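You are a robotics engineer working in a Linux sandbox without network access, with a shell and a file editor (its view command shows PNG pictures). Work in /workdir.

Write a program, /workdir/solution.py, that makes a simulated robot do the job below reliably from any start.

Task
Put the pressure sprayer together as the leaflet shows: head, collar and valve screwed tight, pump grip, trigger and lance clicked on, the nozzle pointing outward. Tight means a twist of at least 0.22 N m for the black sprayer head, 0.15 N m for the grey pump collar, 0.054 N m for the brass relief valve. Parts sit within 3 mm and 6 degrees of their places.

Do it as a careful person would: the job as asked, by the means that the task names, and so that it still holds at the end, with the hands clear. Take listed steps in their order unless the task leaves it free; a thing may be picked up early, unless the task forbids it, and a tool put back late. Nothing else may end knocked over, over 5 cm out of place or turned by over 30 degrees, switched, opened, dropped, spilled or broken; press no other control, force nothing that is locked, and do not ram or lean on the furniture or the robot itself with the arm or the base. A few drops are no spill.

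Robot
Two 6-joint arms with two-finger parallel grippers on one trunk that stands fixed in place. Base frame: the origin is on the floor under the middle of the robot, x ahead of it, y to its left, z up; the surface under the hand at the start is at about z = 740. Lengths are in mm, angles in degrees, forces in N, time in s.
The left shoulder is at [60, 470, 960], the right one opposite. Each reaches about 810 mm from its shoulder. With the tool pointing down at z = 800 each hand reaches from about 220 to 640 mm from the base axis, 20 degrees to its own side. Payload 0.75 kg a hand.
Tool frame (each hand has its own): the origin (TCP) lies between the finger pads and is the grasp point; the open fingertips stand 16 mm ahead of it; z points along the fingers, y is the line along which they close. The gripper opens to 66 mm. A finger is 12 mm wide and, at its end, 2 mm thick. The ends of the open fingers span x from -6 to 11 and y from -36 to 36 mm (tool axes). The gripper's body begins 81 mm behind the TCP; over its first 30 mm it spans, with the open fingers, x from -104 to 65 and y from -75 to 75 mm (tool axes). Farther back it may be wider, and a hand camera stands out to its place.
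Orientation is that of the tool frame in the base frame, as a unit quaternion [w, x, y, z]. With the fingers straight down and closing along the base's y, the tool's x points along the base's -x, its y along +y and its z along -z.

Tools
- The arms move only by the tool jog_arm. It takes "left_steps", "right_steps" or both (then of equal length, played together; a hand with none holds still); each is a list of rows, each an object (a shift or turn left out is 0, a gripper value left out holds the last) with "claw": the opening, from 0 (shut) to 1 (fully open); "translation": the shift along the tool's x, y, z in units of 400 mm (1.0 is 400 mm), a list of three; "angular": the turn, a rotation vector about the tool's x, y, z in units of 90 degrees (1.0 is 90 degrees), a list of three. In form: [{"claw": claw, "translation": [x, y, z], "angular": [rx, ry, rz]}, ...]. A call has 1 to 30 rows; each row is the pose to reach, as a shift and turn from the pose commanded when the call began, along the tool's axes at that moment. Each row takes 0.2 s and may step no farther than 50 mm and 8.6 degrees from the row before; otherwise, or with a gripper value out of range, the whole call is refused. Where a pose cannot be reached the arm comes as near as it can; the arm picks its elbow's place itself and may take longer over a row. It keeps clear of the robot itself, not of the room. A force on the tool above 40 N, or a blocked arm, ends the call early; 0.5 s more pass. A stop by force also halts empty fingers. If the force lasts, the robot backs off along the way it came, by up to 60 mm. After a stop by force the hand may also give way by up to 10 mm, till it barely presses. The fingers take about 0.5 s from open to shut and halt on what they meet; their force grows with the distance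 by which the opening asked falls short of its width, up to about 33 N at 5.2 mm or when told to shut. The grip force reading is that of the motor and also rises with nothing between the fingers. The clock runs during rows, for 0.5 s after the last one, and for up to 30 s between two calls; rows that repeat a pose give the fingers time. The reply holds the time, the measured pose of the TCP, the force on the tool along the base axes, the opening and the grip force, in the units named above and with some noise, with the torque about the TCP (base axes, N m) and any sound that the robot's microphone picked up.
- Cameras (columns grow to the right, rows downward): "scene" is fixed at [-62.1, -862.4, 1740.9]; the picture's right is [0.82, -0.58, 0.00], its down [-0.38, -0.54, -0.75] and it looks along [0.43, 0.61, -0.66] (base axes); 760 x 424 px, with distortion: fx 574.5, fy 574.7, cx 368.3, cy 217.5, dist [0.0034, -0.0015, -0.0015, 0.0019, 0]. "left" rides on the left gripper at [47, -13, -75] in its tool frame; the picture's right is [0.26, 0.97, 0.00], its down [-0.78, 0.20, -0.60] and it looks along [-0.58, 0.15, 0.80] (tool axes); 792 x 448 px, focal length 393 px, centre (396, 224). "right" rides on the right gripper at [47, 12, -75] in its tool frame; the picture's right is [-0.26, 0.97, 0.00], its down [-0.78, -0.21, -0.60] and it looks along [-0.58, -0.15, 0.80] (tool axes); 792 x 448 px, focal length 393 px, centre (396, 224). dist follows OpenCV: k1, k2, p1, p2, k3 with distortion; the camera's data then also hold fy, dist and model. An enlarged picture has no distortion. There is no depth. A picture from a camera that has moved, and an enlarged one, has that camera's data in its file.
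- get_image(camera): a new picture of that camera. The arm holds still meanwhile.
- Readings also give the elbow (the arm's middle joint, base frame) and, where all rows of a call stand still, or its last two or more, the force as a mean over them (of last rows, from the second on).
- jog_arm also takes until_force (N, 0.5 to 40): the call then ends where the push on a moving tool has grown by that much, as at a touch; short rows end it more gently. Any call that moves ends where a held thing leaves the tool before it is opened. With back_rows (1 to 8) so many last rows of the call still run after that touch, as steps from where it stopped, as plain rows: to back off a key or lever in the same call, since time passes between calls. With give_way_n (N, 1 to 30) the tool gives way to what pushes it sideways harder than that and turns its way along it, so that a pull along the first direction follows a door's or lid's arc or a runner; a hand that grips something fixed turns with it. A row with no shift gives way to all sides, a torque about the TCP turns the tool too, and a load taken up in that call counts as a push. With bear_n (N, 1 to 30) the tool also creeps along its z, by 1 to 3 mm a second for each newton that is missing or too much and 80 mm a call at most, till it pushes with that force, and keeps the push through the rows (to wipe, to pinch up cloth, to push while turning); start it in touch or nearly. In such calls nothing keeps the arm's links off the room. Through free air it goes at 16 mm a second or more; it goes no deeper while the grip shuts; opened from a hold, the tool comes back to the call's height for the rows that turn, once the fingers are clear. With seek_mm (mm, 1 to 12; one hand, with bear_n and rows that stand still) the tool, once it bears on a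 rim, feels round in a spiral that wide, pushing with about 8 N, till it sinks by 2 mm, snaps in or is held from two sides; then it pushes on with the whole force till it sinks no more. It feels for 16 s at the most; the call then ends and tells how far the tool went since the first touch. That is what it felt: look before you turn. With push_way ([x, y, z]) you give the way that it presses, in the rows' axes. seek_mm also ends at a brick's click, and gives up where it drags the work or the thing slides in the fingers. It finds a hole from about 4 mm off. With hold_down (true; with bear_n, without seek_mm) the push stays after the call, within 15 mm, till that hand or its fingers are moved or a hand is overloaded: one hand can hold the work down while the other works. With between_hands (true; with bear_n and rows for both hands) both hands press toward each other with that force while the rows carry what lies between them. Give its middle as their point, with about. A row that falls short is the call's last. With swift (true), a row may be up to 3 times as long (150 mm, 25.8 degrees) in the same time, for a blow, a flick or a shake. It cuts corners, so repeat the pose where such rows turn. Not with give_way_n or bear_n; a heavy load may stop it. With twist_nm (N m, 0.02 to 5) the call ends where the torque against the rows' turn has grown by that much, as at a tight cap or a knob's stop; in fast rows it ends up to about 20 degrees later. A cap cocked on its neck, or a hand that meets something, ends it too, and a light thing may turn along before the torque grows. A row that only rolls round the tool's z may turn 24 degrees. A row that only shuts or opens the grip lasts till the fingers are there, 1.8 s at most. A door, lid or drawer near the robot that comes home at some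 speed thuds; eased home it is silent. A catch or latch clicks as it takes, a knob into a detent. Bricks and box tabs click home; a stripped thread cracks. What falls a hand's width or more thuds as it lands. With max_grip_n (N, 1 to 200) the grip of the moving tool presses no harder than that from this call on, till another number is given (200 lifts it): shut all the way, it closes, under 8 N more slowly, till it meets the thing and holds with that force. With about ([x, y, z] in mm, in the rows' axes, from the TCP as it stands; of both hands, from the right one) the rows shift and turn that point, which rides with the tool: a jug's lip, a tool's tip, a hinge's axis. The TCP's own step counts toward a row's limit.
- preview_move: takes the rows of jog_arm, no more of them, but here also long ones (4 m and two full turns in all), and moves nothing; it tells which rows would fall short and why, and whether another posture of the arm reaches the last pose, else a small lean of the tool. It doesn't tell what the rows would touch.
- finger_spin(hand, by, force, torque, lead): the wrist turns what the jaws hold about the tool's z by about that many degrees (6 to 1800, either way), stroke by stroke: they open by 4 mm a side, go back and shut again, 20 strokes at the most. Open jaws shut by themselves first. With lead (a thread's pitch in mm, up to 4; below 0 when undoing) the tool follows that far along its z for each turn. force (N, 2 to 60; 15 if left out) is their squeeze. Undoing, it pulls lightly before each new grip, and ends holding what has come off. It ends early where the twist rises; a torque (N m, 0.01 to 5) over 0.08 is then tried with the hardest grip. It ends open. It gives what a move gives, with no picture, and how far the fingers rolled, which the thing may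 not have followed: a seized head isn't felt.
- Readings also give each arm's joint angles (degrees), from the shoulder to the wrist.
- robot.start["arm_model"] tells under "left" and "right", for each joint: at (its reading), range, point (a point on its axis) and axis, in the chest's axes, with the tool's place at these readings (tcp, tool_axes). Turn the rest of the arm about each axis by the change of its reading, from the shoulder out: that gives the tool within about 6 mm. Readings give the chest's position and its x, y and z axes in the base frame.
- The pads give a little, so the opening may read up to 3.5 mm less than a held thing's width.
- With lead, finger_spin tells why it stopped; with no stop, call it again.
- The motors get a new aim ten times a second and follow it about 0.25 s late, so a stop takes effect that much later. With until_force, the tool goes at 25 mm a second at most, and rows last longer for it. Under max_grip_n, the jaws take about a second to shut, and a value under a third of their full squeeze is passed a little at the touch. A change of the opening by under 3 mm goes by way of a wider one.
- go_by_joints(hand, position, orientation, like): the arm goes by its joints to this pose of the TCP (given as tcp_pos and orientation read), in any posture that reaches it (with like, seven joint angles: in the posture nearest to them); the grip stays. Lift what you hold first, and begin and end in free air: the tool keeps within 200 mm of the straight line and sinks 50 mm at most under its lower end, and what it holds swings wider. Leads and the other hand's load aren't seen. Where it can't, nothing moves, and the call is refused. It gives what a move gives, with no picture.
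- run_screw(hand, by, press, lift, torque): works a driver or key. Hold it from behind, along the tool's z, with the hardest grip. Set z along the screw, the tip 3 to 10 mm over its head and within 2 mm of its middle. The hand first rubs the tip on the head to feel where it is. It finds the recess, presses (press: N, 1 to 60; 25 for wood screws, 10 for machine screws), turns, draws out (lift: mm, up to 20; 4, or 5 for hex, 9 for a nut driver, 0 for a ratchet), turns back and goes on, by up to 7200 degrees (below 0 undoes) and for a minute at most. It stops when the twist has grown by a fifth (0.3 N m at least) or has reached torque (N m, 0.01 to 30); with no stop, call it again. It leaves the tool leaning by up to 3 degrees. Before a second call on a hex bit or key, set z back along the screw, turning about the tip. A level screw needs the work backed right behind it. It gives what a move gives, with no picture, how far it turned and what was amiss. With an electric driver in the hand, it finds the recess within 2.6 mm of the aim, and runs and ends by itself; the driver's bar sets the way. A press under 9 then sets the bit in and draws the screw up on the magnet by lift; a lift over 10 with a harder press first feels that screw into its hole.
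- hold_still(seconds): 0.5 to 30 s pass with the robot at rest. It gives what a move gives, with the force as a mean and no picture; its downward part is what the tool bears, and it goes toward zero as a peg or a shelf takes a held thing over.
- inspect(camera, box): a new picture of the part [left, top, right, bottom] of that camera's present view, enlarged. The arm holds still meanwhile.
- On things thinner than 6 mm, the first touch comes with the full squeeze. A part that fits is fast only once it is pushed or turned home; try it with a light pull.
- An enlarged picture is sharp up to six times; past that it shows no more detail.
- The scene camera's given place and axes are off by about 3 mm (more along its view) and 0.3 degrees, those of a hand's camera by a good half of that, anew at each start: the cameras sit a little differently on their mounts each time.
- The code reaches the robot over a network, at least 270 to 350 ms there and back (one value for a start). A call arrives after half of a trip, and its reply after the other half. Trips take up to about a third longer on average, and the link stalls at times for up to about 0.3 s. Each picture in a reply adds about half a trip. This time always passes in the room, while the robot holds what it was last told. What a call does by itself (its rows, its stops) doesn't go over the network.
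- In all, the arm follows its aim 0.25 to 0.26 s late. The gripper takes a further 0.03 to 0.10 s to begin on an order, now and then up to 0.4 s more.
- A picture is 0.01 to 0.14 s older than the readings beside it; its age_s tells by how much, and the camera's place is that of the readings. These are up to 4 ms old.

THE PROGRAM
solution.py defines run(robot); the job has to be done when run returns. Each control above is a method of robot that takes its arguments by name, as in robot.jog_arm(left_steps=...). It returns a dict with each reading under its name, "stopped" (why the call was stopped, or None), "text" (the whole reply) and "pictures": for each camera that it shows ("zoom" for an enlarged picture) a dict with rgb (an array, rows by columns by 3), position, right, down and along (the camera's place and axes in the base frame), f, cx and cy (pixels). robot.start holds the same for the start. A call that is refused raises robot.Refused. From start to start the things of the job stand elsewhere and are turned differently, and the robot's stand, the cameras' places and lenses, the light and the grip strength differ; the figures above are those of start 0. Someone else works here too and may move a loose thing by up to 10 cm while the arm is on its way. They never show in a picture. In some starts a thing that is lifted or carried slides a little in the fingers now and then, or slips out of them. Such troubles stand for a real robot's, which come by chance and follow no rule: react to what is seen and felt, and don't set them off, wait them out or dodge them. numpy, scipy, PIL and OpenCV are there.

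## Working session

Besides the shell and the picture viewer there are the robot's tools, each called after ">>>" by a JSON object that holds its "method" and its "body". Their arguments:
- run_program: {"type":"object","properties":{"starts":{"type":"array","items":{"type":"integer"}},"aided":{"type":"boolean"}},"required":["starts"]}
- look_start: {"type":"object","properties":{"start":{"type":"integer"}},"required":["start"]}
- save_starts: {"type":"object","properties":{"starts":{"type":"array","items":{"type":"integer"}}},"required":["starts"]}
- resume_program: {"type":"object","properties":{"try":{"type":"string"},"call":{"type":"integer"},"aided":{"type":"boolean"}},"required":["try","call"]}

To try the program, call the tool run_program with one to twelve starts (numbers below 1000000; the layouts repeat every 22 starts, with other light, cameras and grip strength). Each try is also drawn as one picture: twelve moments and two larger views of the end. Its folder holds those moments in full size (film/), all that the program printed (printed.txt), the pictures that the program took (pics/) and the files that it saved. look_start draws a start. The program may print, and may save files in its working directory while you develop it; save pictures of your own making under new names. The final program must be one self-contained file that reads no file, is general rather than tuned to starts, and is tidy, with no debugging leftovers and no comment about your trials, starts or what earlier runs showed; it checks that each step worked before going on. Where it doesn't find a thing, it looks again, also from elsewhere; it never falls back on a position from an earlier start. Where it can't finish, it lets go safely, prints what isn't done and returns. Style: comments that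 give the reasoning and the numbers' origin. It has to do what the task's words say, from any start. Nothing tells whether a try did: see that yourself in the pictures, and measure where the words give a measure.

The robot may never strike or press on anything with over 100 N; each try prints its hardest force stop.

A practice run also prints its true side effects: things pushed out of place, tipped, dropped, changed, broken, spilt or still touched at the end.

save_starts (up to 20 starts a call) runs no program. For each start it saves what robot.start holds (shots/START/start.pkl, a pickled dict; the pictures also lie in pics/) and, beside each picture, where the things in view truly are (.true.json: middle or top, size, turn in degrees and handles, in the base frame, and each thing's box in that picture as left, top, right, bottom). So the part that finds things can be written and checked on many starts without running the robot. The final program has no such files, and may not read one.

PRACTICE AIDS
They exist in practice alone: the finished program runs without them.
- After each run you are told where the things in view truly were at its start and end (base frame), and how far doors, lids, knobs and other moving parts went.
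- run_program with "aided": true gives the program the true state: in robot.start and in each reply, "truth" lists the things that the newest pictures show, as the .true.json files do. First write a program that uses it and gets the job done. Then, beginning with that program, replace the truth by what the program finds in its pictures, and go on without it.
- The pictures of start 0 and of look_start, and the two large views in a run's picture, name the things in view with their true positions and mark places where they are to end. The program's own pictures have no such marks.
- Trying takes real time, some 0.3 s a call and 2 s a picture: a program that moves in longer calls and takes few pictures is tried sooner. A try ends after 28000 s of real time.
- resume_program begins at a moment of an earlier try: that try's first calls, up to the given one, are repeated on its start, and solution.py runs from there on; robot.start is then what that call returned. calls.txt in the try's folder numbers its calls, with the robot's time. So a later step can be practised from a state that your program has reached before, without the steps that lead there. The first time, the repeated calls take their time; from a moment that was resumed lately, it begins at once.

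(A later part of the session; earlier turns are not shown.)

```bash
            raise NoWay(f"the {self.part.name} is out of the reach of an upright hand")
        if norm((arm.tool - target)[:3, 3]) > 40:
            arm.opening = self.opening
            self.pilot.travel(arm, self.grip_pose(roll, 25))
        elif abs(joints[5] - arm.joints[5]) > 0.1:
            arm.send(self.rolling(arm.aim, np.degrees(joints[5] - arm.joints[5])))
        if norm((arm.tool - target)[:3, 3]) > 12:
            arm.settle(self.grip_pose(roll, 22), spread(3, np.array([2, 2, 6])))
            self.pilot.glide(arm, target)
        arm.settle(target, spread(np.array([1.5, 1.5, 4]), np.array([1.2, 1.2, 1.6])))
        return span

    def strokes(self, angle, count=1):
        """Shuts, presses, turns, eases and opens; between strokes the hand winds back."""
        arm, rows = self.arm, []
        arm.relax()
        eased = arm.aim
        pressed = arm.chain(arm.pressing(arm.joints, push(self.sprayer, self.part, self.thread.press)))[2]
        between = [blend(eased, pressed, share) for share in np.linspace(0, 1, int(self.thread.press / 4) + 2)[1:]]
        for stroke in range(count):
            rows += [(aim, self.opening) for aim in self.rolling(eased @ spin(angle), -angle) + [eased] if stroke]
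            rows += [(aim, 0) for aim in [eased, *between, *self.rolling(pressed, angle)]]
            rows += [(aim @ spin(angle), 0) for aim in [*between[::-1], eased, eased]]
            rows.append((eased @ spin(angle), self.opening))
        arm.send(*zip(*rows), max_grip_n=200)
        self.turned(angle)

    def turned(self, angle):
        """After a stroke. The fingers that turn the head have to rise over its handle."""
        if not self.part.turned:
            self.part.local = self.part.local @ spin(-angle)
            self.pilot.glide(self.arm, self.arm.tool @ shift(z=-25))

    def mean_twist(self, count):
        """Turns on in small steps, and averages the readings, which scatter by 0.04 N m."""
        twists = []
        for _ in range(count):
            self.arm.send(self.rolling(self.arm.aim, 4.0))
            twists.append(self.arm.reading("moment")[2])
        return np.mean(twists)

    def tighten(self):
        """One slow stroke. Returns the twist that the part bore, beyond the wrist's own friction."""
        arm, count = self.arm, 8
        friction = self.mean_twist(count // 2)
        arm.send(self.rolling(arm.aim, -2.0 * count))
        arm.relax()
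        arm.set_fingers(0, max_grip_n=200)
        arm.follow([arm.pressing(arm.joints, push(self.sprayer, self.part, self.thread.press))], 0.15, rest=1)
        arm.send(self.rolling(arm.aim, 7.0))
        twist = self.mean_twist(count) - friction
        arm.relax()
        Hands.open(arm, self.opening)
        self.turned(7 + 4 * count)
        return twist

    def gap(self):
        """Looks how far the part still stands above its seat."""
        sprayer, part, arms = self.sprayer, self.part, [self.arm, self.watcher]
        offset = sprayer.offset(part)
        views = sprayer.locate(arms)
        part.local = sprayer.place(part, STEPS[part.name].seat + offset[2, 3]) @ spin(heading(offset[:3, 0]))
        if self.thread.lean:
            views = self.eyes.views(arms, carry(part.pose, part.skin), 20)
        doubts = {part: doubt(part, 0.5, [1, 1, self.thread.lead], 4), sprayer.anchor: doubt(sprayer.anchor, 0, 0.7, 1)}
        if part not in self.eyes.fit(views, doubts) or not sprayer.holds(part):
            raise Trouble(f"the {part.name} is no longer seen on its thread")
        sprayer.align()
        return sprayer.offset(part)[2, 3]

    def run(self):
        thread, sprayer, part = self.thread, self.sprayer, self.part
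        self.take_place()
        self.pilot.watch(self.watcher, ring(sprayer.place(part, STEPS[part.name].seat), 12, [0, 10, 20]), 310, 20,
                         ignore=[sprayer.flask, *sprayer.fitted, part])
        gap = first = self.gap()
        turns = 0.0
        while turns < STEPS[part.name].rest / thread.lead + 3:
            span = self.take_place()
            left = 360 * gap / thread.lead
            if left < 75:
                turns += 0.1
                if self.tighten() > 1.2 * thread.twist:
                    break
            else:
                count = int(np.clip(left / span, 1, 4)) if thread.lean else 1
                self.strokes(min(span, left + 30), count)
                turns += min(span, left + 30) * count / 360
            gap = self.gap()
            if gap > 0.6 + max(0, first - 0.5 * thread.lead * (turns - 1)):
                raise Trouble(f"the {part.name} doesn't go down its thread")
        else:
            raise Trouble(f"the {part.name} doesn't get tight")
        if abs(self.gap()) > 1.5:
            raise Trouble(f"the {part.name} is tight but not on its seat")
        if part.name == "collar":
            self.face_robot()
        self.pilot.back_off(self.arm)

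    def face_robot(self):
        """Turns the whole sprayer on by its tight collar until the handle points the handy way."""
        angle = (heading(self.sprayer.head.pose[:3, 0]) - HEADING) % 360
        if 15 < angle < 345:
            self.strokes(min(angle, self.take_place()))
            self.sprayer.head.local = self.sprayer.head.local @ spin(-angle)
            self.gap()


E
cat > src/90_job.py <<'E'
# --------------------------------------------------------------------------------------
# The job
# --------------------------------------------------------------------------------------

ATTEMPTS = 6        # for each part


class Job:
    """Goes through the leaflet's steps, and checks each before the next."""

    def __init__(self, robot):
        self.rig, self.world = Rig(robot), World()
        self.pilot = Pilot(self.rig, self.world)
        self.eyes = Eyes(self.rig, self.world, self.pilot)
        self.hands = Hands(self.rig, self.world, self.pilot, self.eyes)
        self.sprayer = Sprayer(self.world, self.eyes)
        self.yaw = 0.0          # how the part in hand is to arrive turned about its axis
        self.clicked = set()

    def run(self):
        self.eyes.survey()
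        for part in self.world.parts.values():
            self.do(part)

    def do(self, part):
        for attempt in range(ATTEMPTS):
            try:
                if attempt:
                    self.recover(part, regrasp=attempt % 2 == 0)
                return self.stand_flask() if part is self.sprayer.flask else self.fit_on(part)
            except Trouble as trouble:
                print(f"{part.name}: {trouble}")
        raise Lost(f"the {part.name} would not go on in {ATTEMPTS} attempts")

    def stand_flask(self):
        """Sets the flask on the table before the board. Only there does an upright hand reach over it."""
        world, flask = self.world, self.sprayer.flask
        spots = carry(world.board.local, list(itertools.product((-240, -255, -270), range(-300, 301, 10), [-BOARD_THICKNESS])))
        near, far = np.sort([norm((spots - arm.shoulder)[:, :2]) for arm in self.rig.arms.values()], axis=0)
        cost = (np.maximum(0, near - 500) / 30 + np.maximum(0, far - 580) / 50 + world.off_board(spots) / 60
                + (np.maximum(0, 170 - world.clearance(spots, [flask])) / 35) ** 2)
        place = shift(*spots[cost.argmin()])
        goals = [shift(z=30) @ place, place]
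        if not flask.arm:
            self.yaw = self.hands.take(flask, goals).yaw
            self.hands.lift(flask.arm)
        arm = flask.arm
        self.eyes.look_in_hand(arm)
        self.choose_yaw(arm, goals)
        self.hands.put(arm, place @ spin(self.yaw))
        self.pilot.watch(self.rig.other(arm), ring(place, 30, [20, 80, 140]), 300, ignore=[flask])
        self.sprayer.locate([self.rig.other(arm), arm])

    def fit_on(self, part):
        step, sprayer = STEPS[part.name], self.sprayer
        if part.arm or not sprayer.holds(part) or not (part.name in THREADS or self.is_home(part)):
            arm = self.bring(part)
            if not sprayer.look_at(part, [self.rig.other(arm), arm]):
                raise Trouble(f"the {part.name} is not seen in its place")
        if part.name in THREADS:
            Screwer(self, part).run()
        if not self.is_home(part):
            raise Trouble(f"the {part.name} is not home")
        sprayer.add(part)

    def is_home(self, part):
        """The task allows 3 mm and 6 degrees; a little is kept for the error of measuring."""
        offset = self.sprayer.offset(part)
        angle = np.degrees(norm(turn_vector(offset[:3, :3]))) if part.name == "lance" else angle_between(offset[:3, 2], UP)
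        top = UP * part.skin[:, 2].max() * (part.name != "lance")      # the foot of a tube is out of sight
        return norm(carry(offset, top) - top) < 2.8 and angle < 4.5 and (part in self.clicked or not STEPS[part.name].clicks)

    def bring(self, part):
        """Takes the part, finds its way in, lowers or clicks it and lets go. Returns the arm."""
        step, sprayer = STEPS[part.name], self.sprayer
        goals = [sprayer.place(part, height) for height in (step.mouths[0][0] + 35, step.seat + step.rest)]
        inside = sprayer.holds(part) and part.name != "seal"
        if not part.arm and inside:
            self.yaw = heading(sprayer.offset(part)[:3, 0]) * (part.name != "lance")
            self.hands.take(part, [goals[-1] @ spin(self.yaw)], any_yaw=False)
        elif not part.arm:
            self.yaw = self.hands.take(part, goals, any_yaw=part.name != "lance").yaw
            self.hands.lift(part.arm)
        arm, snaps = part.arm, self.rig.link.snaps
        if not inside:
            self.hold_over(arm, goals)
            for height, base in step.mouths:
                (self.hook if part.name == "seal" else self.enter)(arm, height, self.world.parts[base])
        if step.clicks:
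            self.click(arm, snaps)
        elif part.name != "seal":
            self.lower(arm, step.rest)
        self.hands.release(arm)
        return arm

    def choose_yaw(self, arm, goals):
        """Keeps the planned yaw if the part, as it now sits in the fingers, can arrive so; else the nearest."""
        part = arm.load
        room = self.pilot.gauge(arm, arm.width + 8, [part], alone=True)
        for change in sorted(range(-180, 180, 10), key=abs) if part.name != "lance" else [0]:
            joints = [arm.joints_for(goal @ spin(self.yaw + change) @ inverse(part.local), 0.5) for goal in goals]
            if all(each is not None for each in joints) and room(joints[-1]) > -2.5:
                self.yaw += change
                return
        raise NoWay(f"the {part.name} can't be brought to its place as it is held")

    def tool_for(self, arm, height, base=None):
        """The tool's pose that has the held part at this height over its seat."""
        return self.sprayer.place(arm.load, height, base) @ spin(self.yaw) @ inverse(arm.load.local)

    def height(self, arm, base=None):
        return arm.load.pose[2, 3] - self.sprayer.frame(base)[2, 3]

    def hold_over(self, arm, goals):
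        """Carries the part over its place, has the other hand look from the side, and measures both."""
        part, watcher = arm.load, self.rig.other(arm)
        mouth = STEPS[part.name].mouths[0][0]
        self.eyes.look_in_hand(arm)
        self.choose_yaw(arm, goals)
        self.pilot.travel(arm, self.tool_for(arm, mouth + 28))
        self.watch_mouth(arm, mouth)
        self.sprayer.locate([watcher, arm])
        self.eyes.look_in_hand(arm, [watcher])

    def watch_mouth(self, arm, height, anew=False):
        """The watching hand looks across the holding hand's line of sight; if `anew`, also across its own last."""
        watcher, mouth = self.rig.other(arm), self.sprayer.place(arm.load, height)
        unlike = [unit((mouth - each.camera_at(each.joints))[:3, 3]) for each in [arm] + [watcher] * anew]
        foot = arm.load.skin[arm.load.skin[:, 2] < 1]
        self.pilot.watch(watcher, ring(mouth, norm(foot).max() + 4, [2, 10, 20]), 220, 20, unlike, [arm.load])

    def measure(self, arm, height, base):
        """Fits the held part and the one that it is to meet in the same two pictures, so that the arms' errors drop out."""
        part, mouth = arm.load, self.sprayer.place(arm.load, height, base)
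        points = np.vstack([carry(part.pose, part.skin[part.skin[:, 2] < 80]), ring(mouth, 25, [-20])])
        views = self.eyes.views([arm, self.rig.other(arm)], points)
        doubts = {part: doubt(part, 2, 1.5), base: doubt(base, 1.5 if base.name == "rod" else 0, [1.5, 1.5, 1], 1.5)}
        if part not in self.eyes.fit(views, doubts):
            self.eyes.look_in_hand(arm, [self.rig.other(arm)])
        if base is self.sprayer.anchor:
            self.sprayer.align()

    def enter(self, arm, mouth, base):
        """Centres the part just over a mouth and sinks it; if it lands on the rim, lifts it and tries again."""
        part, step = arm.load, STEPS[arm.load.name]
        for attempt in range(6):
            if abs(self.height(arm, base) - mouth - 3) > 3 or attempt:
                self.pilot.glide(arm, self.tool_for(arm, mouth + 5, base))
                if attempt in (2, 4):
                    self.watch_mouth(arm, mouth, anew=True)
            self.measure(arm, mouth, base)
            arm.settle(self.tool_for(arm, mouth + 2, base), spread(1.8, np.array([step.play, step.play, 1.8])),
                       part.local[:3, 3], tries=25)
            for _ in range(int((self.height(arm, base) - mouth + 6) / 2.5) + 1):
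                arm.sink(2.5)
                if self.height(arm, base) < mouth - 3:
                    break
            self.measure(arm, mouth, base)
            if self.height(arm, base) < mouth - 2 and norm((part.pose - self.sprayer.place(part, mouth, base))[:2, 3]) < 3:
                return
        raise Trouble(f"the {part.name} keeps landing on the {base.name}")

    def hook(self, arm, mouth, strainer):
        """A finger is inside the seal, so it can't be lowered flat. Its far side is dipped over the
        strainer's collar and drawn up to it; let go, the near side falls into place."""
        seal = arm.load
        for beyond, rise in ((3, 8), (2.5, -0.5), (0.2, -1)):
            level_pose = self.sprayer.place(seal, mouth + rise, strainer) @ spin(self.yaw)
            away = -unit(carry(inverse(seal.local), (PAD_X, 0, 13)) * [1, 1, 0])
            target = level_pose @ pose(turn(np.cross(UP, away) * np.radians(12)), away * beyond) @ inverse(seal.local)
            self.pilot.glide(arm, target)
            arm.settle(target, spread(3, 2.0 if rise > 0 else 0.9), seal.local[:3, 3])
            if beyond > 1:
                self.measure(arm, mouth, strainer)

    def lower(self, arm, above_seat):
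        """Leads the part down its axis until it is there or stops."""
        goal = STEPS[arm.load.name].seat + above_seat
        for _ in range(8):
            before = self.height(arm)
            if before < goal + 1.5:
                break
            self.pilot.glide(arm, self.tool_for(arm, max(before - 25, goal)), pace=0.2)
            if before - self.height(arm) < 0.3 * min(25, before - goal):
                break

    def click(self, arm, snaps):
        """Presses harder and harder until the catch is heard; it takes at about 7 N."""
        part = arm.load
        self.lower(arm, 2)
        joints = arm.joints
        for force in (5, 9, 13, 18, 24):
            arm.follow([arm.pressing(joints, push(self.sprayer, part, force))], 0.15, rest=2)
            if self.rig.link.snaps > snaps:
                self.clicked.add(part)
                break

    def recover(self, part, regrasp):
        """After trouble: frees the hands and finds out where the part is."""
        sprayer = self.sprayer
        self.rig.link.call("hold_still", seconds=1.5)       # what fell comes to rest
        for arm in self.rig.arms.values():
            arm.relax()
            if arm.load and arm.width < 1.0:
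                part.local, part.arm, arm.load = part.pose, None, None
            if not arm.load:
                Hands.open(arm, max(arm.opening, arm.width + 9))
                if self.pilot.gauge(arm, FULL_OPENING, alone=True)(arm.joints) < 15:
                    self.pilot.back_off(arm)
            elif part is not sprayer.flask and sprayer.holds(part):
                self.hands.release(arm)
            elif self.pilot.gauge(arm, alone=True)(arm.joints) < 15:
                self.hands.lift(arm)
            arm.go(arm.joints - SAG)
        if part.arm and regrasp:
            self.hands.put_aside(part.arm)
        elif not part.arm and not (self.is_on_sprayer(part) or part.local is not None and self.eyes.confirm(part)):
            self.eyes.seek(part, None if part.local is None else part.centre)

    def is_on_sprayer(self, part):
        """If the part was last known near its seat, both hands look for it there."""
        sprayer, (left, right) = self.sprayer, self.rig.arms.values()
        if part is sprayer.flask or part.local is None or norm(sprayer.offset(part)[:2, 3]) > 25:
            return False
        mouth = sprayer.place(part, STEPS[part.name].mouths[-1][0])
        self.pilot.watch(left, ring(mouth, 20, [0, 15]), 260, ignore=[part])
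        self.pilot.watch(right, ring(mouth, 20, [0, 15]), 260, unlike=[unit((mouth - left.tool)[:3, 3])], ignore=[part])
        sprayer.locate([left, right])
        return sprayer.look_at(part, [left, right])

    def finish(self):
        """Lets go safely and takes the hands clear."""
        for arm in self.rig.arms.values():
            with contextlib.suppress(Trouble):
                arm.relax()
                if arm.load and arm.load is not self.sprayer.flask and self.sprayer.holds(arm.load):
                    self.hands.release(arm)
                elif arm.load:
                    self.hands.lift(arm)
                    self.hands.put_aside(arm)
                elif self.world.board.local is not None and self.pilot.gauge(arm, alone=True)(arm.joints) < 10:
                    Hands.open(arm, max(arm.opening, arm.width + 9))
                    self.pilot.back_off(arm)
        for arm in self.rig.arms.values():
            with contextlib.suppress(Trouble):
                if self.world.board.local is not None:
                    self.pilot.park(arm)


def run(robot):
    job = Job(robot)
    try:
        job.run()
        print("The sprayer is put together.")
    except (Trouble, Lost) as reason:
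        missing = [name for name in STEPS if job.world.parts[name] not in job.sprayer.fitted]
        print(f"Stopped, because {reason}. Not done: {', '.join(missing)}.")
    job.finish()
E
./py - <<'E'
from ed import *
sub('10',('import itertools\n','import contextlib\nimport itertools\n'),('''is in the way."""
''','''is in the way."""


class Lost(Exception):
    """The job can't be finished."""
'''))
sub('40',('PARKED = (300, 600, 1060, 20, 90, 0)\n','PARKED = (300, 600, 1060, 20, 90, 0)\nSCENE_DETAILS = [(800, -150, 860), (520, 250, 750), (520, -250, 750)]   # the leaflet and the table\'s halves\n'))
sub('55',('''    def find_board(self''','''    def clearance(self, spots, ignore):
        """How far, seen from above, each spot is from the things on the table."""
        skins = [carry(thing.pose, thing.skin[::5]) for thing in self.things if thing not in ignore and thing.radius < 150]
        return np.min([norm(spots[:, None, :2] - skin[:, :2]).min(1) for skin in skins], axis=0)

    def find_board(self'''))
E
./build && python3 --version && cat shots/9/pics/*scene.true.json | head -c 600
```

```text
Python 3.13.15
{"time_s": 0.0, "things": [{"name": "teal sprayer flask", "centre": [379.0, -27.0, 822.0], "size": [104.0, 104.0, 150.0], "yaw": 57.0, "tilt": 8, "foot_top_z": [737.0, 906.0], "box": [270, 215, 314, 278]}, {"name": "white strainer tube", "centre": [531.0, -166.0, 797.0], "size": [42.0, 42.0, 96.0], "yaw": -112.0, "tilt": 0, "foot_top_z": [749.0, 845.0], "box": [356, 255, 375, 292]}, {"name": "red neck seal", "centre": [470.0, 170.0, 759.0], "size": [42.0, 42.0, 4.0], "yaw": -90.0, "tilt": 0, "foot_top_z": [757.0, 761.0], "box": [297, 199, 311, 209]}, {"name": "brass pump barrel", "centre": [53
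```

```bash
cd /workdir; ls; wc -l src/*.py dev/*.py
```

```text
__pycache__
build
cache
dev
layouts.txt
pics
py
runs
shots
solution.py
src
start0
v
   138 src/10_geometry.py
   200 src/20_solids.py
   104 src/25_parts.py
   261 src/30_arm.py
   240 src/40_camera.py
   148 src/50_fitting.py
   198 src/55_finding.py
   158 src/60_pilot.py
   112 src/65_grasps.py
   134 src/70_eyes.py
   125 src/75_hands.py
   137 src/80_sprayer.py
   178 src/85_screwing.py
   258 src/90_job.py
    19 dev/a1.py
    26 dev/a2.py
     5 dev/a3.py
     8 dev/a4.py
    96 dev/base.py
  2391 dev/core.py
    14 dev/ed.py
    20 dev/gt.py
    81 dev/hook.py
    11 dev/jl.py
   117 dev/lab.py
    18 dev/mont.py
    40 dev/refine.py
    88 dev/replay.py
    76 dev/sfm.py
    19 dev/shapes0.py
    30 dev/stiff.py
    17 dev/t_find.py
    35 dev/x1.py
    19 dev/x2.py
    12 dev/x3.py
    19 dev/x4.py
    10 dev/x5.py
    15 dev/x6.py
    19 dev/x7.py
  5596 total
```

```bash
cd /workdir; cat src/00* 2>/dev/null; cat src/10_geometry.py src/20_solids.py src/25_parts.py
```

```text
"""Puts the pressure sprayer together."""
import contextlib
import itertools

import cv2
import numpy as np
from scipy.spatial import ConvexHull
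from scipy.spatial.transform import Rotation

TABLE_Z, BOARD_THICKNESS = 740.0, 9.0
UP = np.array([0.0, 0.0, 1.0])
SIDES = ("left", "right")


class Trouble(Exception):
    """A step did not work; the message says what was seen or felt."""


class NoWay(Trouble):
    """A move was not begun, because it is out of reach or something is in the way."""


class Lost(Exception):
    """The job can't be finished."""


# --------------------------------------------------------------------------------------
# Poses: 4 x 4 matrices in mm. A twist is a rotation vector (rad) and a shift (mm).
# --------------------------------------------------------------------------------------

def pose(rotation=None, position=(0, 0, 0)):
    result = np.eye(4)
    if rotation is not None:
        result[:3, :3] = rotation
    result[:3, 3] = position
    return result


def shift(x=0.0, y=0.0, z=0.0):
    return pose(position=(x, y, z))


def inverse(frame):
    return pose(frame[:3, :3].T, -frame[:3, :3].T @ frame[:3, 3])


def carry(frame, points):
    """Points given in a frame, expressed in that frame's parent."""
    return np.asarray(points, float) @ frame[:3, :3].T + frame[:3, 3]


def turn(vector):
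    return Rotation.from_rotvec(vector).as_matrix()


def turn_vector(rotation):
    return Rotation.from_matrix(rotation).as_rotvec()


def turn_x(angle):
    c, s = np.cos(angle), np.sin(angle)
    return np.array([[1, 0, 0], [0, c, -s], [0, s, c]])


def turn_y(angle):
    c, s = np.cos(angle), np.sin(angle)
    return np.array([[c, 0, s], [0, 1, 0], [-s, 0, c]])


def turn_z(angle):
    c, s = np.cos(angle), np.sin(angle)
    return np.array([[c, -s, 0], [s, c, 0], [0, 0, 1]])


def spin(degrees):
    return pose(turn_z(np.radians(degrees)))


def twist_pose(twist):
    return pose(turn(twist[:3]), twist[3:6])


def pose_twist(frame):
    return np.r_[turn_vector(frame[:3, :3]), frame[:3, 3]]


def spread(degrees, mm):
    """Standard deviations of a twist; each argument is one number or one for each axis."""
    return np.r_[np.radians(degrees) * np.ones(3), mm * np.ones(3)]


def norm(vectors):
    return np.linalg.norm(vectors, axis=-1)


def unit(vectors):
    return vectors / np.maximum(norm(vectors), 1e-12)[..., None]


def wrap(degrees):
    return (degrees + 180) % 360 - 180


def angle_between(a, b):
    return np.degrees(np.arccos(np.clip(np.dot(a, b), -1, 1)))


def swing(a, b):
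    """The smallest rotation that takes the unit vector a to b."""
    axis = np.cross(a, b)
    if norm(axis) < 1e-9:
        axis = np.cross(a, np.roll(a, 1) + [0.3, 0.2, 0.1])
    return turn(unit(axis) * np.radians(angle_between(a, b)))


def heading(vector):
    return np.degrees(np.arctan2(vector[1], vector[0]))


def blend(a, b, share):
    rotation = a[:3, :3] @ turn(share * turn_vector(a[:3, :3].T @ b[:3, :3]))
    return pose(rotation, a[:3, 3] + share * (b[:3, 3] - a[:3, 3]))


def tool_axes(azimuth, pitch, roll=0.0):
    """The tool heads along `azimuth`, `pitch` below level; at roll 0 its camera hangs below."""
    azimuth, pitch, roll = np.radians([azimuth, pitch, roll])
    return turn_z(azimuth) @ turn_y(pitch + np.pi / 2) @ turn_z(roll)


def nearest_point(origins, directions):
    """The point closest to several rays, and how well the rays cross (0 = parallel)."""
    across = np.eye(3) - directions[:, :, None] * directions[:, None, :]
    total = across.sum(0) + 1e-9 * np.eye(3)
    point = np.linalg.solve(total, np.einsum("nij,nj->i", across, origins))
    return point, np.linalg.eigvalsh(total)[0]


# --------------------------------------------------------------------------------------
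# Solids. Each tells its distance from points, which points it hides from an eye, and the
# edges that the eye sees on it: rows of point, tangent and outward normal (0 on a crease).
# --------------------------------------------------------------------------------------

SKIN = 0.03     # edge points stand this far off their solid, so that it doesn't hide them


def spaced(length, step):
    """Evenly spaced shares of a length, about `step` apart."""
    count = max(1, round(length / step))
    return (np.arange(count)[:, None] + 0.5) / count


def edge_rows(points, tangent, outward):
    return np.stack(np.broadcast_arrays(points, tangent, outward), axis=1)


class Lathe:
    """A turned solid; the outline runs anticlockwise round its section, as (radius, height)."""

    def __init__(self, *outline):
        self.corners = np.array(outline, float)
        self.sides = np.roll(self.corners, -1, axis=0) - self.corners
        self.normals = unit(self.sides[:, ::-1] * [1, -1])
        self.real = (self.corners[:, 0] > 0) | (self.sides[:, 0] != 0)     # the axis is no surface

    def distance(self, points):
        offset = np.c_[norm(points[:, :2]), points[:, 2]][:, None] - self.corners
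        share = np.clip((offset * self.sides).sum(2) / (self.sides ** 2).sum(1), 0, 1)
        gap = norm(offset - share[..., None] * self.sides)[:, self.real].min(1)
        spans = (offset[..., 1] > 0) != (offset[..., 1] > self.sides[:, 1])
        crossings = spans & ((offset * self.normals).sum(2) * self.normals[:, 0] < 0)
        return np.where(crossings.sum(1) % 2, -gap, gap)

    def hides(self, points, eye):
        """Each side is part of the cone a r + b z = c; a ray meets it where a quadratic is zero."""
        corners, sides, normals = self.corners[self.real], self.sides[self.real], self.normals[self.real]
        (a, b), ray = normals.T, eye - points
        flat = [(u[:, :2] * v[:, :2]).sum(1, keepdims=True) for u, v in ((ray, ray), (ray, points), (points, points))]
        rest, climb = (normals * corners).sum(1) - b * points[:, 2:], b * ray[:, 2:]
        square, half = a * a * flat[0] - climb ** 2, a * a * flat[1] + climb * rest
        root = half ** 2 * (1 + 1e-12) - square * (a * a * flat[2] - rest ** 2)
        with np.errstate(invalid="ignore", divide="ignore"):
            t = (np.array([-1, 1])[:, None, None] * np.sqrt(root) - half) / square
            radius = np.sqrt(abs(flat[0] * t * t + 2 * flat[1] * t + flat[2])) - corners[:, 0]
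            height = points[:, 2:] + t * ray[:, 2:] - corners[:, 1]
            share = (radius * sides[:, 0] + height * sides[:, 1]) / (sides ** 2).sum(1)
            met = (t > 0) & (t < 1) & (share >= 0) & (share <= 1) & (abs(a * radius + b * height) < 0.01)
        return met.any(axis=(0, 2))

    @staticmethod
    def circle(radius, step):
        angle = 2 * np.pi * spaced(2 * np.pi * radius, step)
        return np.c_[np.cos(angle), np.sin(angle), 0 * angle]

    def surface(self, step):
        spots = [corner + share * side for corner, side in zip(self.corners[self.real], self.sides[self.real])
                 for share in np.linspace(0, 1, int(norm(side) / step) + 1, endpoint=False)]
        return np.vstack([self.circle(radius, step) * radius + UP * height for radius, height in spots])

    def edges(self, eye, step):
        rows = [np.zeros((0, 3, 3))]
        for corner, side, normal, before in zip(self.corners, self.sides, self.normals, np.roll(self.normals, 1, 0)):
            bend = np.degrees(np.arctan2(before[0] * normal[1] - before[1] * normal[0], before @ normal))
            if corner[0] > 0:
                radial = self.circle(corner[0], step)
                points = radial * corner[0] + UP * corner[1]
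                faces = [radial * n[0] + UP * n[1] for n in (before, normal)]
                facing = sum(((eye - points) * face).sum(1) > 0 for face in faces)
                outline, crease = (facing == 1) & (bend > 0), (facing == 2) & (abs(bend) > 60)
                outward = unit(faces[0] + faces[1])
                rows.append(edge_rows(points + SKIN * outward, np.cross(UP, radial),
                                      outward * outline[:, None])[outline | crease])
            # The two lines along which the view grazes this side.
            needed, possible = normal @ corner - normal[1] * eye[2], normal[0] * norm(eye[:2])
            if abs(needed) < possible:
                spots = corner + spaced(norm(side), step) * side + SKIN * normal
                for angle in np.arctan2(eye[1], eye[0]) + np.array([-1, 1]) * np.arccos(needed / possible):
                    plane = np.array([[np.cos(angle), np.sin(angle), 0], UP])
                    rows.append(edge_rows(spots @ plane, unit(side) @ plane, normal @ plane))
        return np.vstack(rows)


class Hull:
    """The convex solid round some points."""

    def __init__(self, points):
        hull = ConvexHull(points)
        self.planes = np.unique(hull.equations.round(6), axis=0)
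        face, corner = np.nonzero(hull.neighbors > np.arange(hull.nsimplex)[:, None])
        faces = hull.equations[np.c_[face, hull.neighbors[face, corner]], :3]
        ends = hull.points[hull.simplices[face[:, None], (corner[:, None] + [1, 2]) % 3]]
        flatness = (faces[:, 0] * faces[:, 1]).sum(1)
        real = flatness < 0.9999
        self.faces, self.ends, self.sharp = faces[real], ends[real], flatness[real] < 0.5

    def distance(self, points):
        """Exact beside a face, and too small (so on the safe side) beyond an edge."""
        return (points @ self.planes[:, :3].T + self.planes[:, 3]).max(1)

    def hides(self, points, eye, margin=0.0):
        height = points @ self.planes[:, :3].T + self.planes[:, 3] - margin
        climb = (eye - points) @ self.planes[:, :3].T + 1e-12
        t = -height / climb
        return np.where(climb < 0, t, 0).max(1, initial=0) < np.where(climb > 0, t, 1).min(1, initial=1)

    def surface(self, step):
        points = np.vstack([a + spaced(norm(b - a), step) * (b - a) for a, b in self.ends] + list(self.ends))
        return points[np.unique((2 * points / step).round(), axis=0, return_index=True)[1]]

    def edges(self, eye, step):
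        facing = (np.einsum("nij,nj->ni", self.faces, eye - self.ends[:, 0]) > 0).sum(1)
        long = norm(self.ends[:, 1] - self.ends[:, 0]) > step / 2
        rows = [np.zeros((0, 3, 3))]
        for i in np.flatnonzero(long & ((facing == 1) | (facing == 2) & self.sharp)):
            (a, b), outward = self.ends[i], unit(self.faces[i].sum(0))
            rows.append(edge_rows(a + spaced(norm(b - a), step) * (b - a) + SKIN * outward, unit(b - a),
                                  outward * (facing[i] == 1)))
        return np.vstack(rows)


class Mouth:
    """The rim of an upright hole in some other solid: an edge to see, and nothing more."""

    def __init__(self, middle, radius):
        self.middle, self.radius = middle + SKIN * UP, radius

    def distance(self, points):
        return norm(points - self.middle)

    def hides(self, points, eye):
        return np.zeros(len(points), bool)

    def surface(self, step):
        return self.middle[None]

    def edges(self, eye, step):
        radial = Lathe.circle(self.radius, step / 2)
        return edge_rows(self.middle + self.radius * radial, np.cross(UP, radial), 0.0)


class Placed:
    """A solid set into a frame."""

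    def __init__(self, solid, frame):
        self.solid, self.frame, self.back = solid, frame, inverse(frame)

    def distance(self, points):
        return self.solid.distance(carry(self.back, points))

    def hides(self, points, eye, **options):
        return self.solid.hides(carry(self.back, points), carry(self.back, eye), **options)

    def surface(self, step):
        return carry(self.frame, self.solid.surface(step))

    def edges(self, eye, step):
        rows = self.solid.edges(carry(self.back, eye), step) @ self.frame[:3, :3].T
        rows[:, 0] += self.frame[:3, 3]
        return rows


class Union:
    """Several solids as one."""

    def __init__(self, *solids):
        self.solids = solids

    def distance(self, points):
        return np.min([solid.distance(points) for solid in self.solids], axis=0)

    def hides(self, points, eye, **options):
        return np.any([solid.hides(points, eye, **options) for solid in self.solids], axis=0)

    def surface(self, step):
        return np.vstack([solid.surface(step) for solid in self.solids])

    def edges(self, eye, step):
        return np.vstack([solid.edges(eye, step) for solid in self.solids])


def block(x, y, z, rounding=0.0):
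    """A box between the given limits, its edges rounded."""
    corners = np.array(list(itertools.product(*[(low + rounding, high - rounding) for low, high in (x, y, z)])))
    ways = unit(np.array(list(itertools.product((-1.0, 0.0, 1.0), repeat=3))))
    return Hull((corners[:, None] + rounding * ways).reshape(-1, 3))


def tube(start, end, radius):
    way = np.subtract(end, start)
    solid = Lathe((0, 0), (radius, 0), (radius, norm(way)), (0, norm(way)))
    return Placed(solid, pose(swing(UP, unit(way)), start))


def loft(*sections):
    """The convex solid through rectangles, each given as z, x from, x to, y from, y to."""
    return Hull([(x, y, z) for z, *limits in sections for x in limits[:2] for y in limits[2:]])


# --------------------------------------------------------------------------------------
# The things on the table
# --------------------------------------------------------------------------------------

class Thing:
    """A rigid thing. `local` is its pose in the base frame or, while an arm holds it, in the tool's."""

    def __init__(self, name, shape, colour=None, turned=True):
        self.name, self.shape, self.colour = name, shape, colour
        self.turned = turned        # looks the same all round its axis
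        self.local = self.arm = None
        self.skin = shape.surface(6.0)
        self.middle = (self.skin.min(0) + self.skin.max(0)) / 2
        self.radius = norm(self.skin - self.middle).max()

    @property
    def pose(self):
        return self.local if self.arm is None else self.arm.tool @ self.local

    @property
    def centre(self):
        return carry(self.pose, self.middle)

    def pose_in(self, view):
        return self.local if self.arm is None else view.tools[self.arm.side] @ self.local

    def probes(self):
        """Some points in the thing, and some in the air close round it."""
        points = np.random.default_rng(0).uniform(self.skin.min(0) - 10, self.skin.max(0) + 10, (4000, 3))
        around = Hull(self.skin).distance(points)
        return points[self.shape.distance(points) < 0][:150], points[(around > 3) & (around < 10)][:150]

    def rests(self):
        """The poses in which the thing can rest on z = 0, with its middle over the origin."""
        tilts = np.radians(np.arange(-180, 180, 2))
        heights = np.array([((self.skin.mean(0) - self.skin) @ turn_x(tilt)[2]).max() for tilt in tilts])
        for tilt in tilts[heights <= np.min([np.roll(heights, by) for by in range(-3, 4)], axis=0)]:
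            if tilt <= 0 or not self.turned:
                for yaw in [0] if self.turned and abs(np.sin(tilt)) < 0.1 else range(0, 360, 15):
                    frame = spin(yaw) @ pose(turn_x(tilt)) @ shift(*-self.middle)
                    yield shift(z=-carry(frame, self.skin)[:, 2].min()) @ frame


def cup(x, y, radius, height, bore):
    outline = (0, 0), (radius, 0), (radius, height), (bore, height), (bore, 0.1), (0, 0.1)
    return Placed(Lathe(*outline), shift(x, y))


# Where the handle and the short arm of the head have their holes (x), and their top (z).
VALVE_HOLE, TRIGGER_HOLE, LANCE_HOLE, DECK = -40.3, -70.3, 40.8, 46.0


def make_parts():
    """The parts in the leaflet's order. Sizes were measured in enlarged pictures; each frame
    stands at the part's foot with z along its axis, x towards the lance's side."""
    nozzle = Placed(Lathe((0, 0), (5.6, 0), (6.5, 10), (2.7, 18), (0, 18)), pose(turn_y(np.radians(76)), (40, 0, 65.7)))
    bends = [(0, 0, 35), (0, 0, 48.4), (3.2, 0, 54.6), (8.8, 0, 57.5), (40.5, 0, 65.9)]
    return [
        Thing("flask", colour="teal", shape=Lathe(
            (0, 0), (52, 0), (52, 9.8), (51.8, 9.8), (51.8, 16.7), (39.3, 64), (26.9, 106), (26.9, 128),
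            (21.2, 133), (21.2, 149), (20.4, 150), (18.3, 150), (18.3, 10), (0, 10))),
        Thing("strainer", colour="pale", shape=Lathe(
            (0, 0), (16.8, 0), (16.8, 85), (21, 85), (21, 88), (16, 88), (16, 94.5), (15, 96), (14, 96), (14, 3), (0, 3))),
        Thing("seal", colour="red", shape=Lathe((17.2, 0), (21.2, 0), (21.2, 4.2), (17.2, 4.2))),
        Thing("head", colour="black", turned=False, shape=Union(
            Lathe((22, 0), (26.4, 0), (26.4, 19), (26, 21), (26, 43.5), (21.9, 50), (16.5, 50), (16.5, 60.5),
                  (14, 62), (14, 28), (22, 28)),
            block((-87.6, -24), (-9.3, 9.3), (28.3, DECK), 2), block((24, 51.8), (-9.3, 9.3), (26.3, DECK), 2),
            block((-87.3, -76.3), (-8.7, 8.7), (4.5, 33), 2),
            Mouth((VALVE_HOLE, 0, DECK), 4.1), Mouth((TRIGGER_HOLE, 0, DECK), 4.1), Mouth((LANCE_HOLE, 0, DECK), 4.9))),
        Thing("barrel", colour="yellow", shape=Lathe(
            (0, 0), (10.4, 0), (12.6, 3), (12.6, 115), (16.1, 115), (16.1, 118), (11, 118), (11, 4), (0, 4))),
        Thing("rod", colour="pale", shape=Lathe(
            (0, 0), (8, 0), (10, 4), (10, 12.5), (4, 16), (4, 140.5), (3, 142), (0, 142))),
        Thing("collar", colour="pale", shape=Lathe(
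            (17.5, 0), (21.2, 0), (21.2, 14.8), (20.2, 17), (4.5, 17), (4.5, 14), (17.5, 14))),
        Thing("grip", colour="yellow", shape=Lathe(
            (4.3, 0), (9, 0), (9, 10.5), (19, 15.6), (19, 25.3), (14.3, 30), (0, 30), (0, 12), (4.3, 12))),
        Thing("valve", colour="yellow", shape=Lathe(
            (0, 0), (2.7, 0), (3.7, 1), (3.7, 9), (7.9, 9), (7.9, 22.4), (7, 25), (3, 25), (3, 28), (0, 28))),
        Thing("trigger", colour="red", shape=Lathe(
            (0, 0), (2.6, 0), (3.6, 1), (3.6, 9), (9.2, 9), (10.3, 11), (10.3, 20), (7.8, 23), (0, 23))),
        Thing("lance", colour="yellow", turned=False, shape=Union(
            Lathe((0, 0), (3.5, 0), (4.5, 1), (4.5, 14), (7.8, 14), (7.8, 33.7), (4.8, 36), (0, 36)),
            nozzle, *[tube(start, end, 3.1) for start, end in zip(bends, bends[1:])])),
    ]


# The three parts that come in holders of the board, in its frame.
HOLDERS = {"seal": shift(-90, 230, 8), "rod": shift(-90, -130, 0), "lance": shift(20, -300, 2) @ spin(-90)}


def make_fixtures():
    """What belongs to the board, in the frame of the middle of its top (x away from the robot)."""
    return [
        Thing("board", block((-160, 160), (-420, 420), (-BOARD_THICKNESS, 0)), turned=False),
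        Thing("rails", Union(*[block((-115, -65), (y - 3, y + 3), (0, 8)) for y in (219, 241)])),
        Thing("barrel cup", cup(-60, 330, 19, 23, 13.5)), Thing("rod cup", cup(-90, -130, 17.3, 21, 11.2)),
        Thing("valve cup", cup(20, -140, 11.5, 10, 5)), Thing("trigger cup", cup(20, -220, 11.5, 10, 5)),
        Thing("lance cup", Union(cup(20, -300, 12, 16, 5.5), block((9, 31), (-338.5, -329.5), (0, 62)))),
        Thing("leaflet", loft((-9, 172, 400, -395, 55), (260, 340, 400, -395, 55))),
    ]
```

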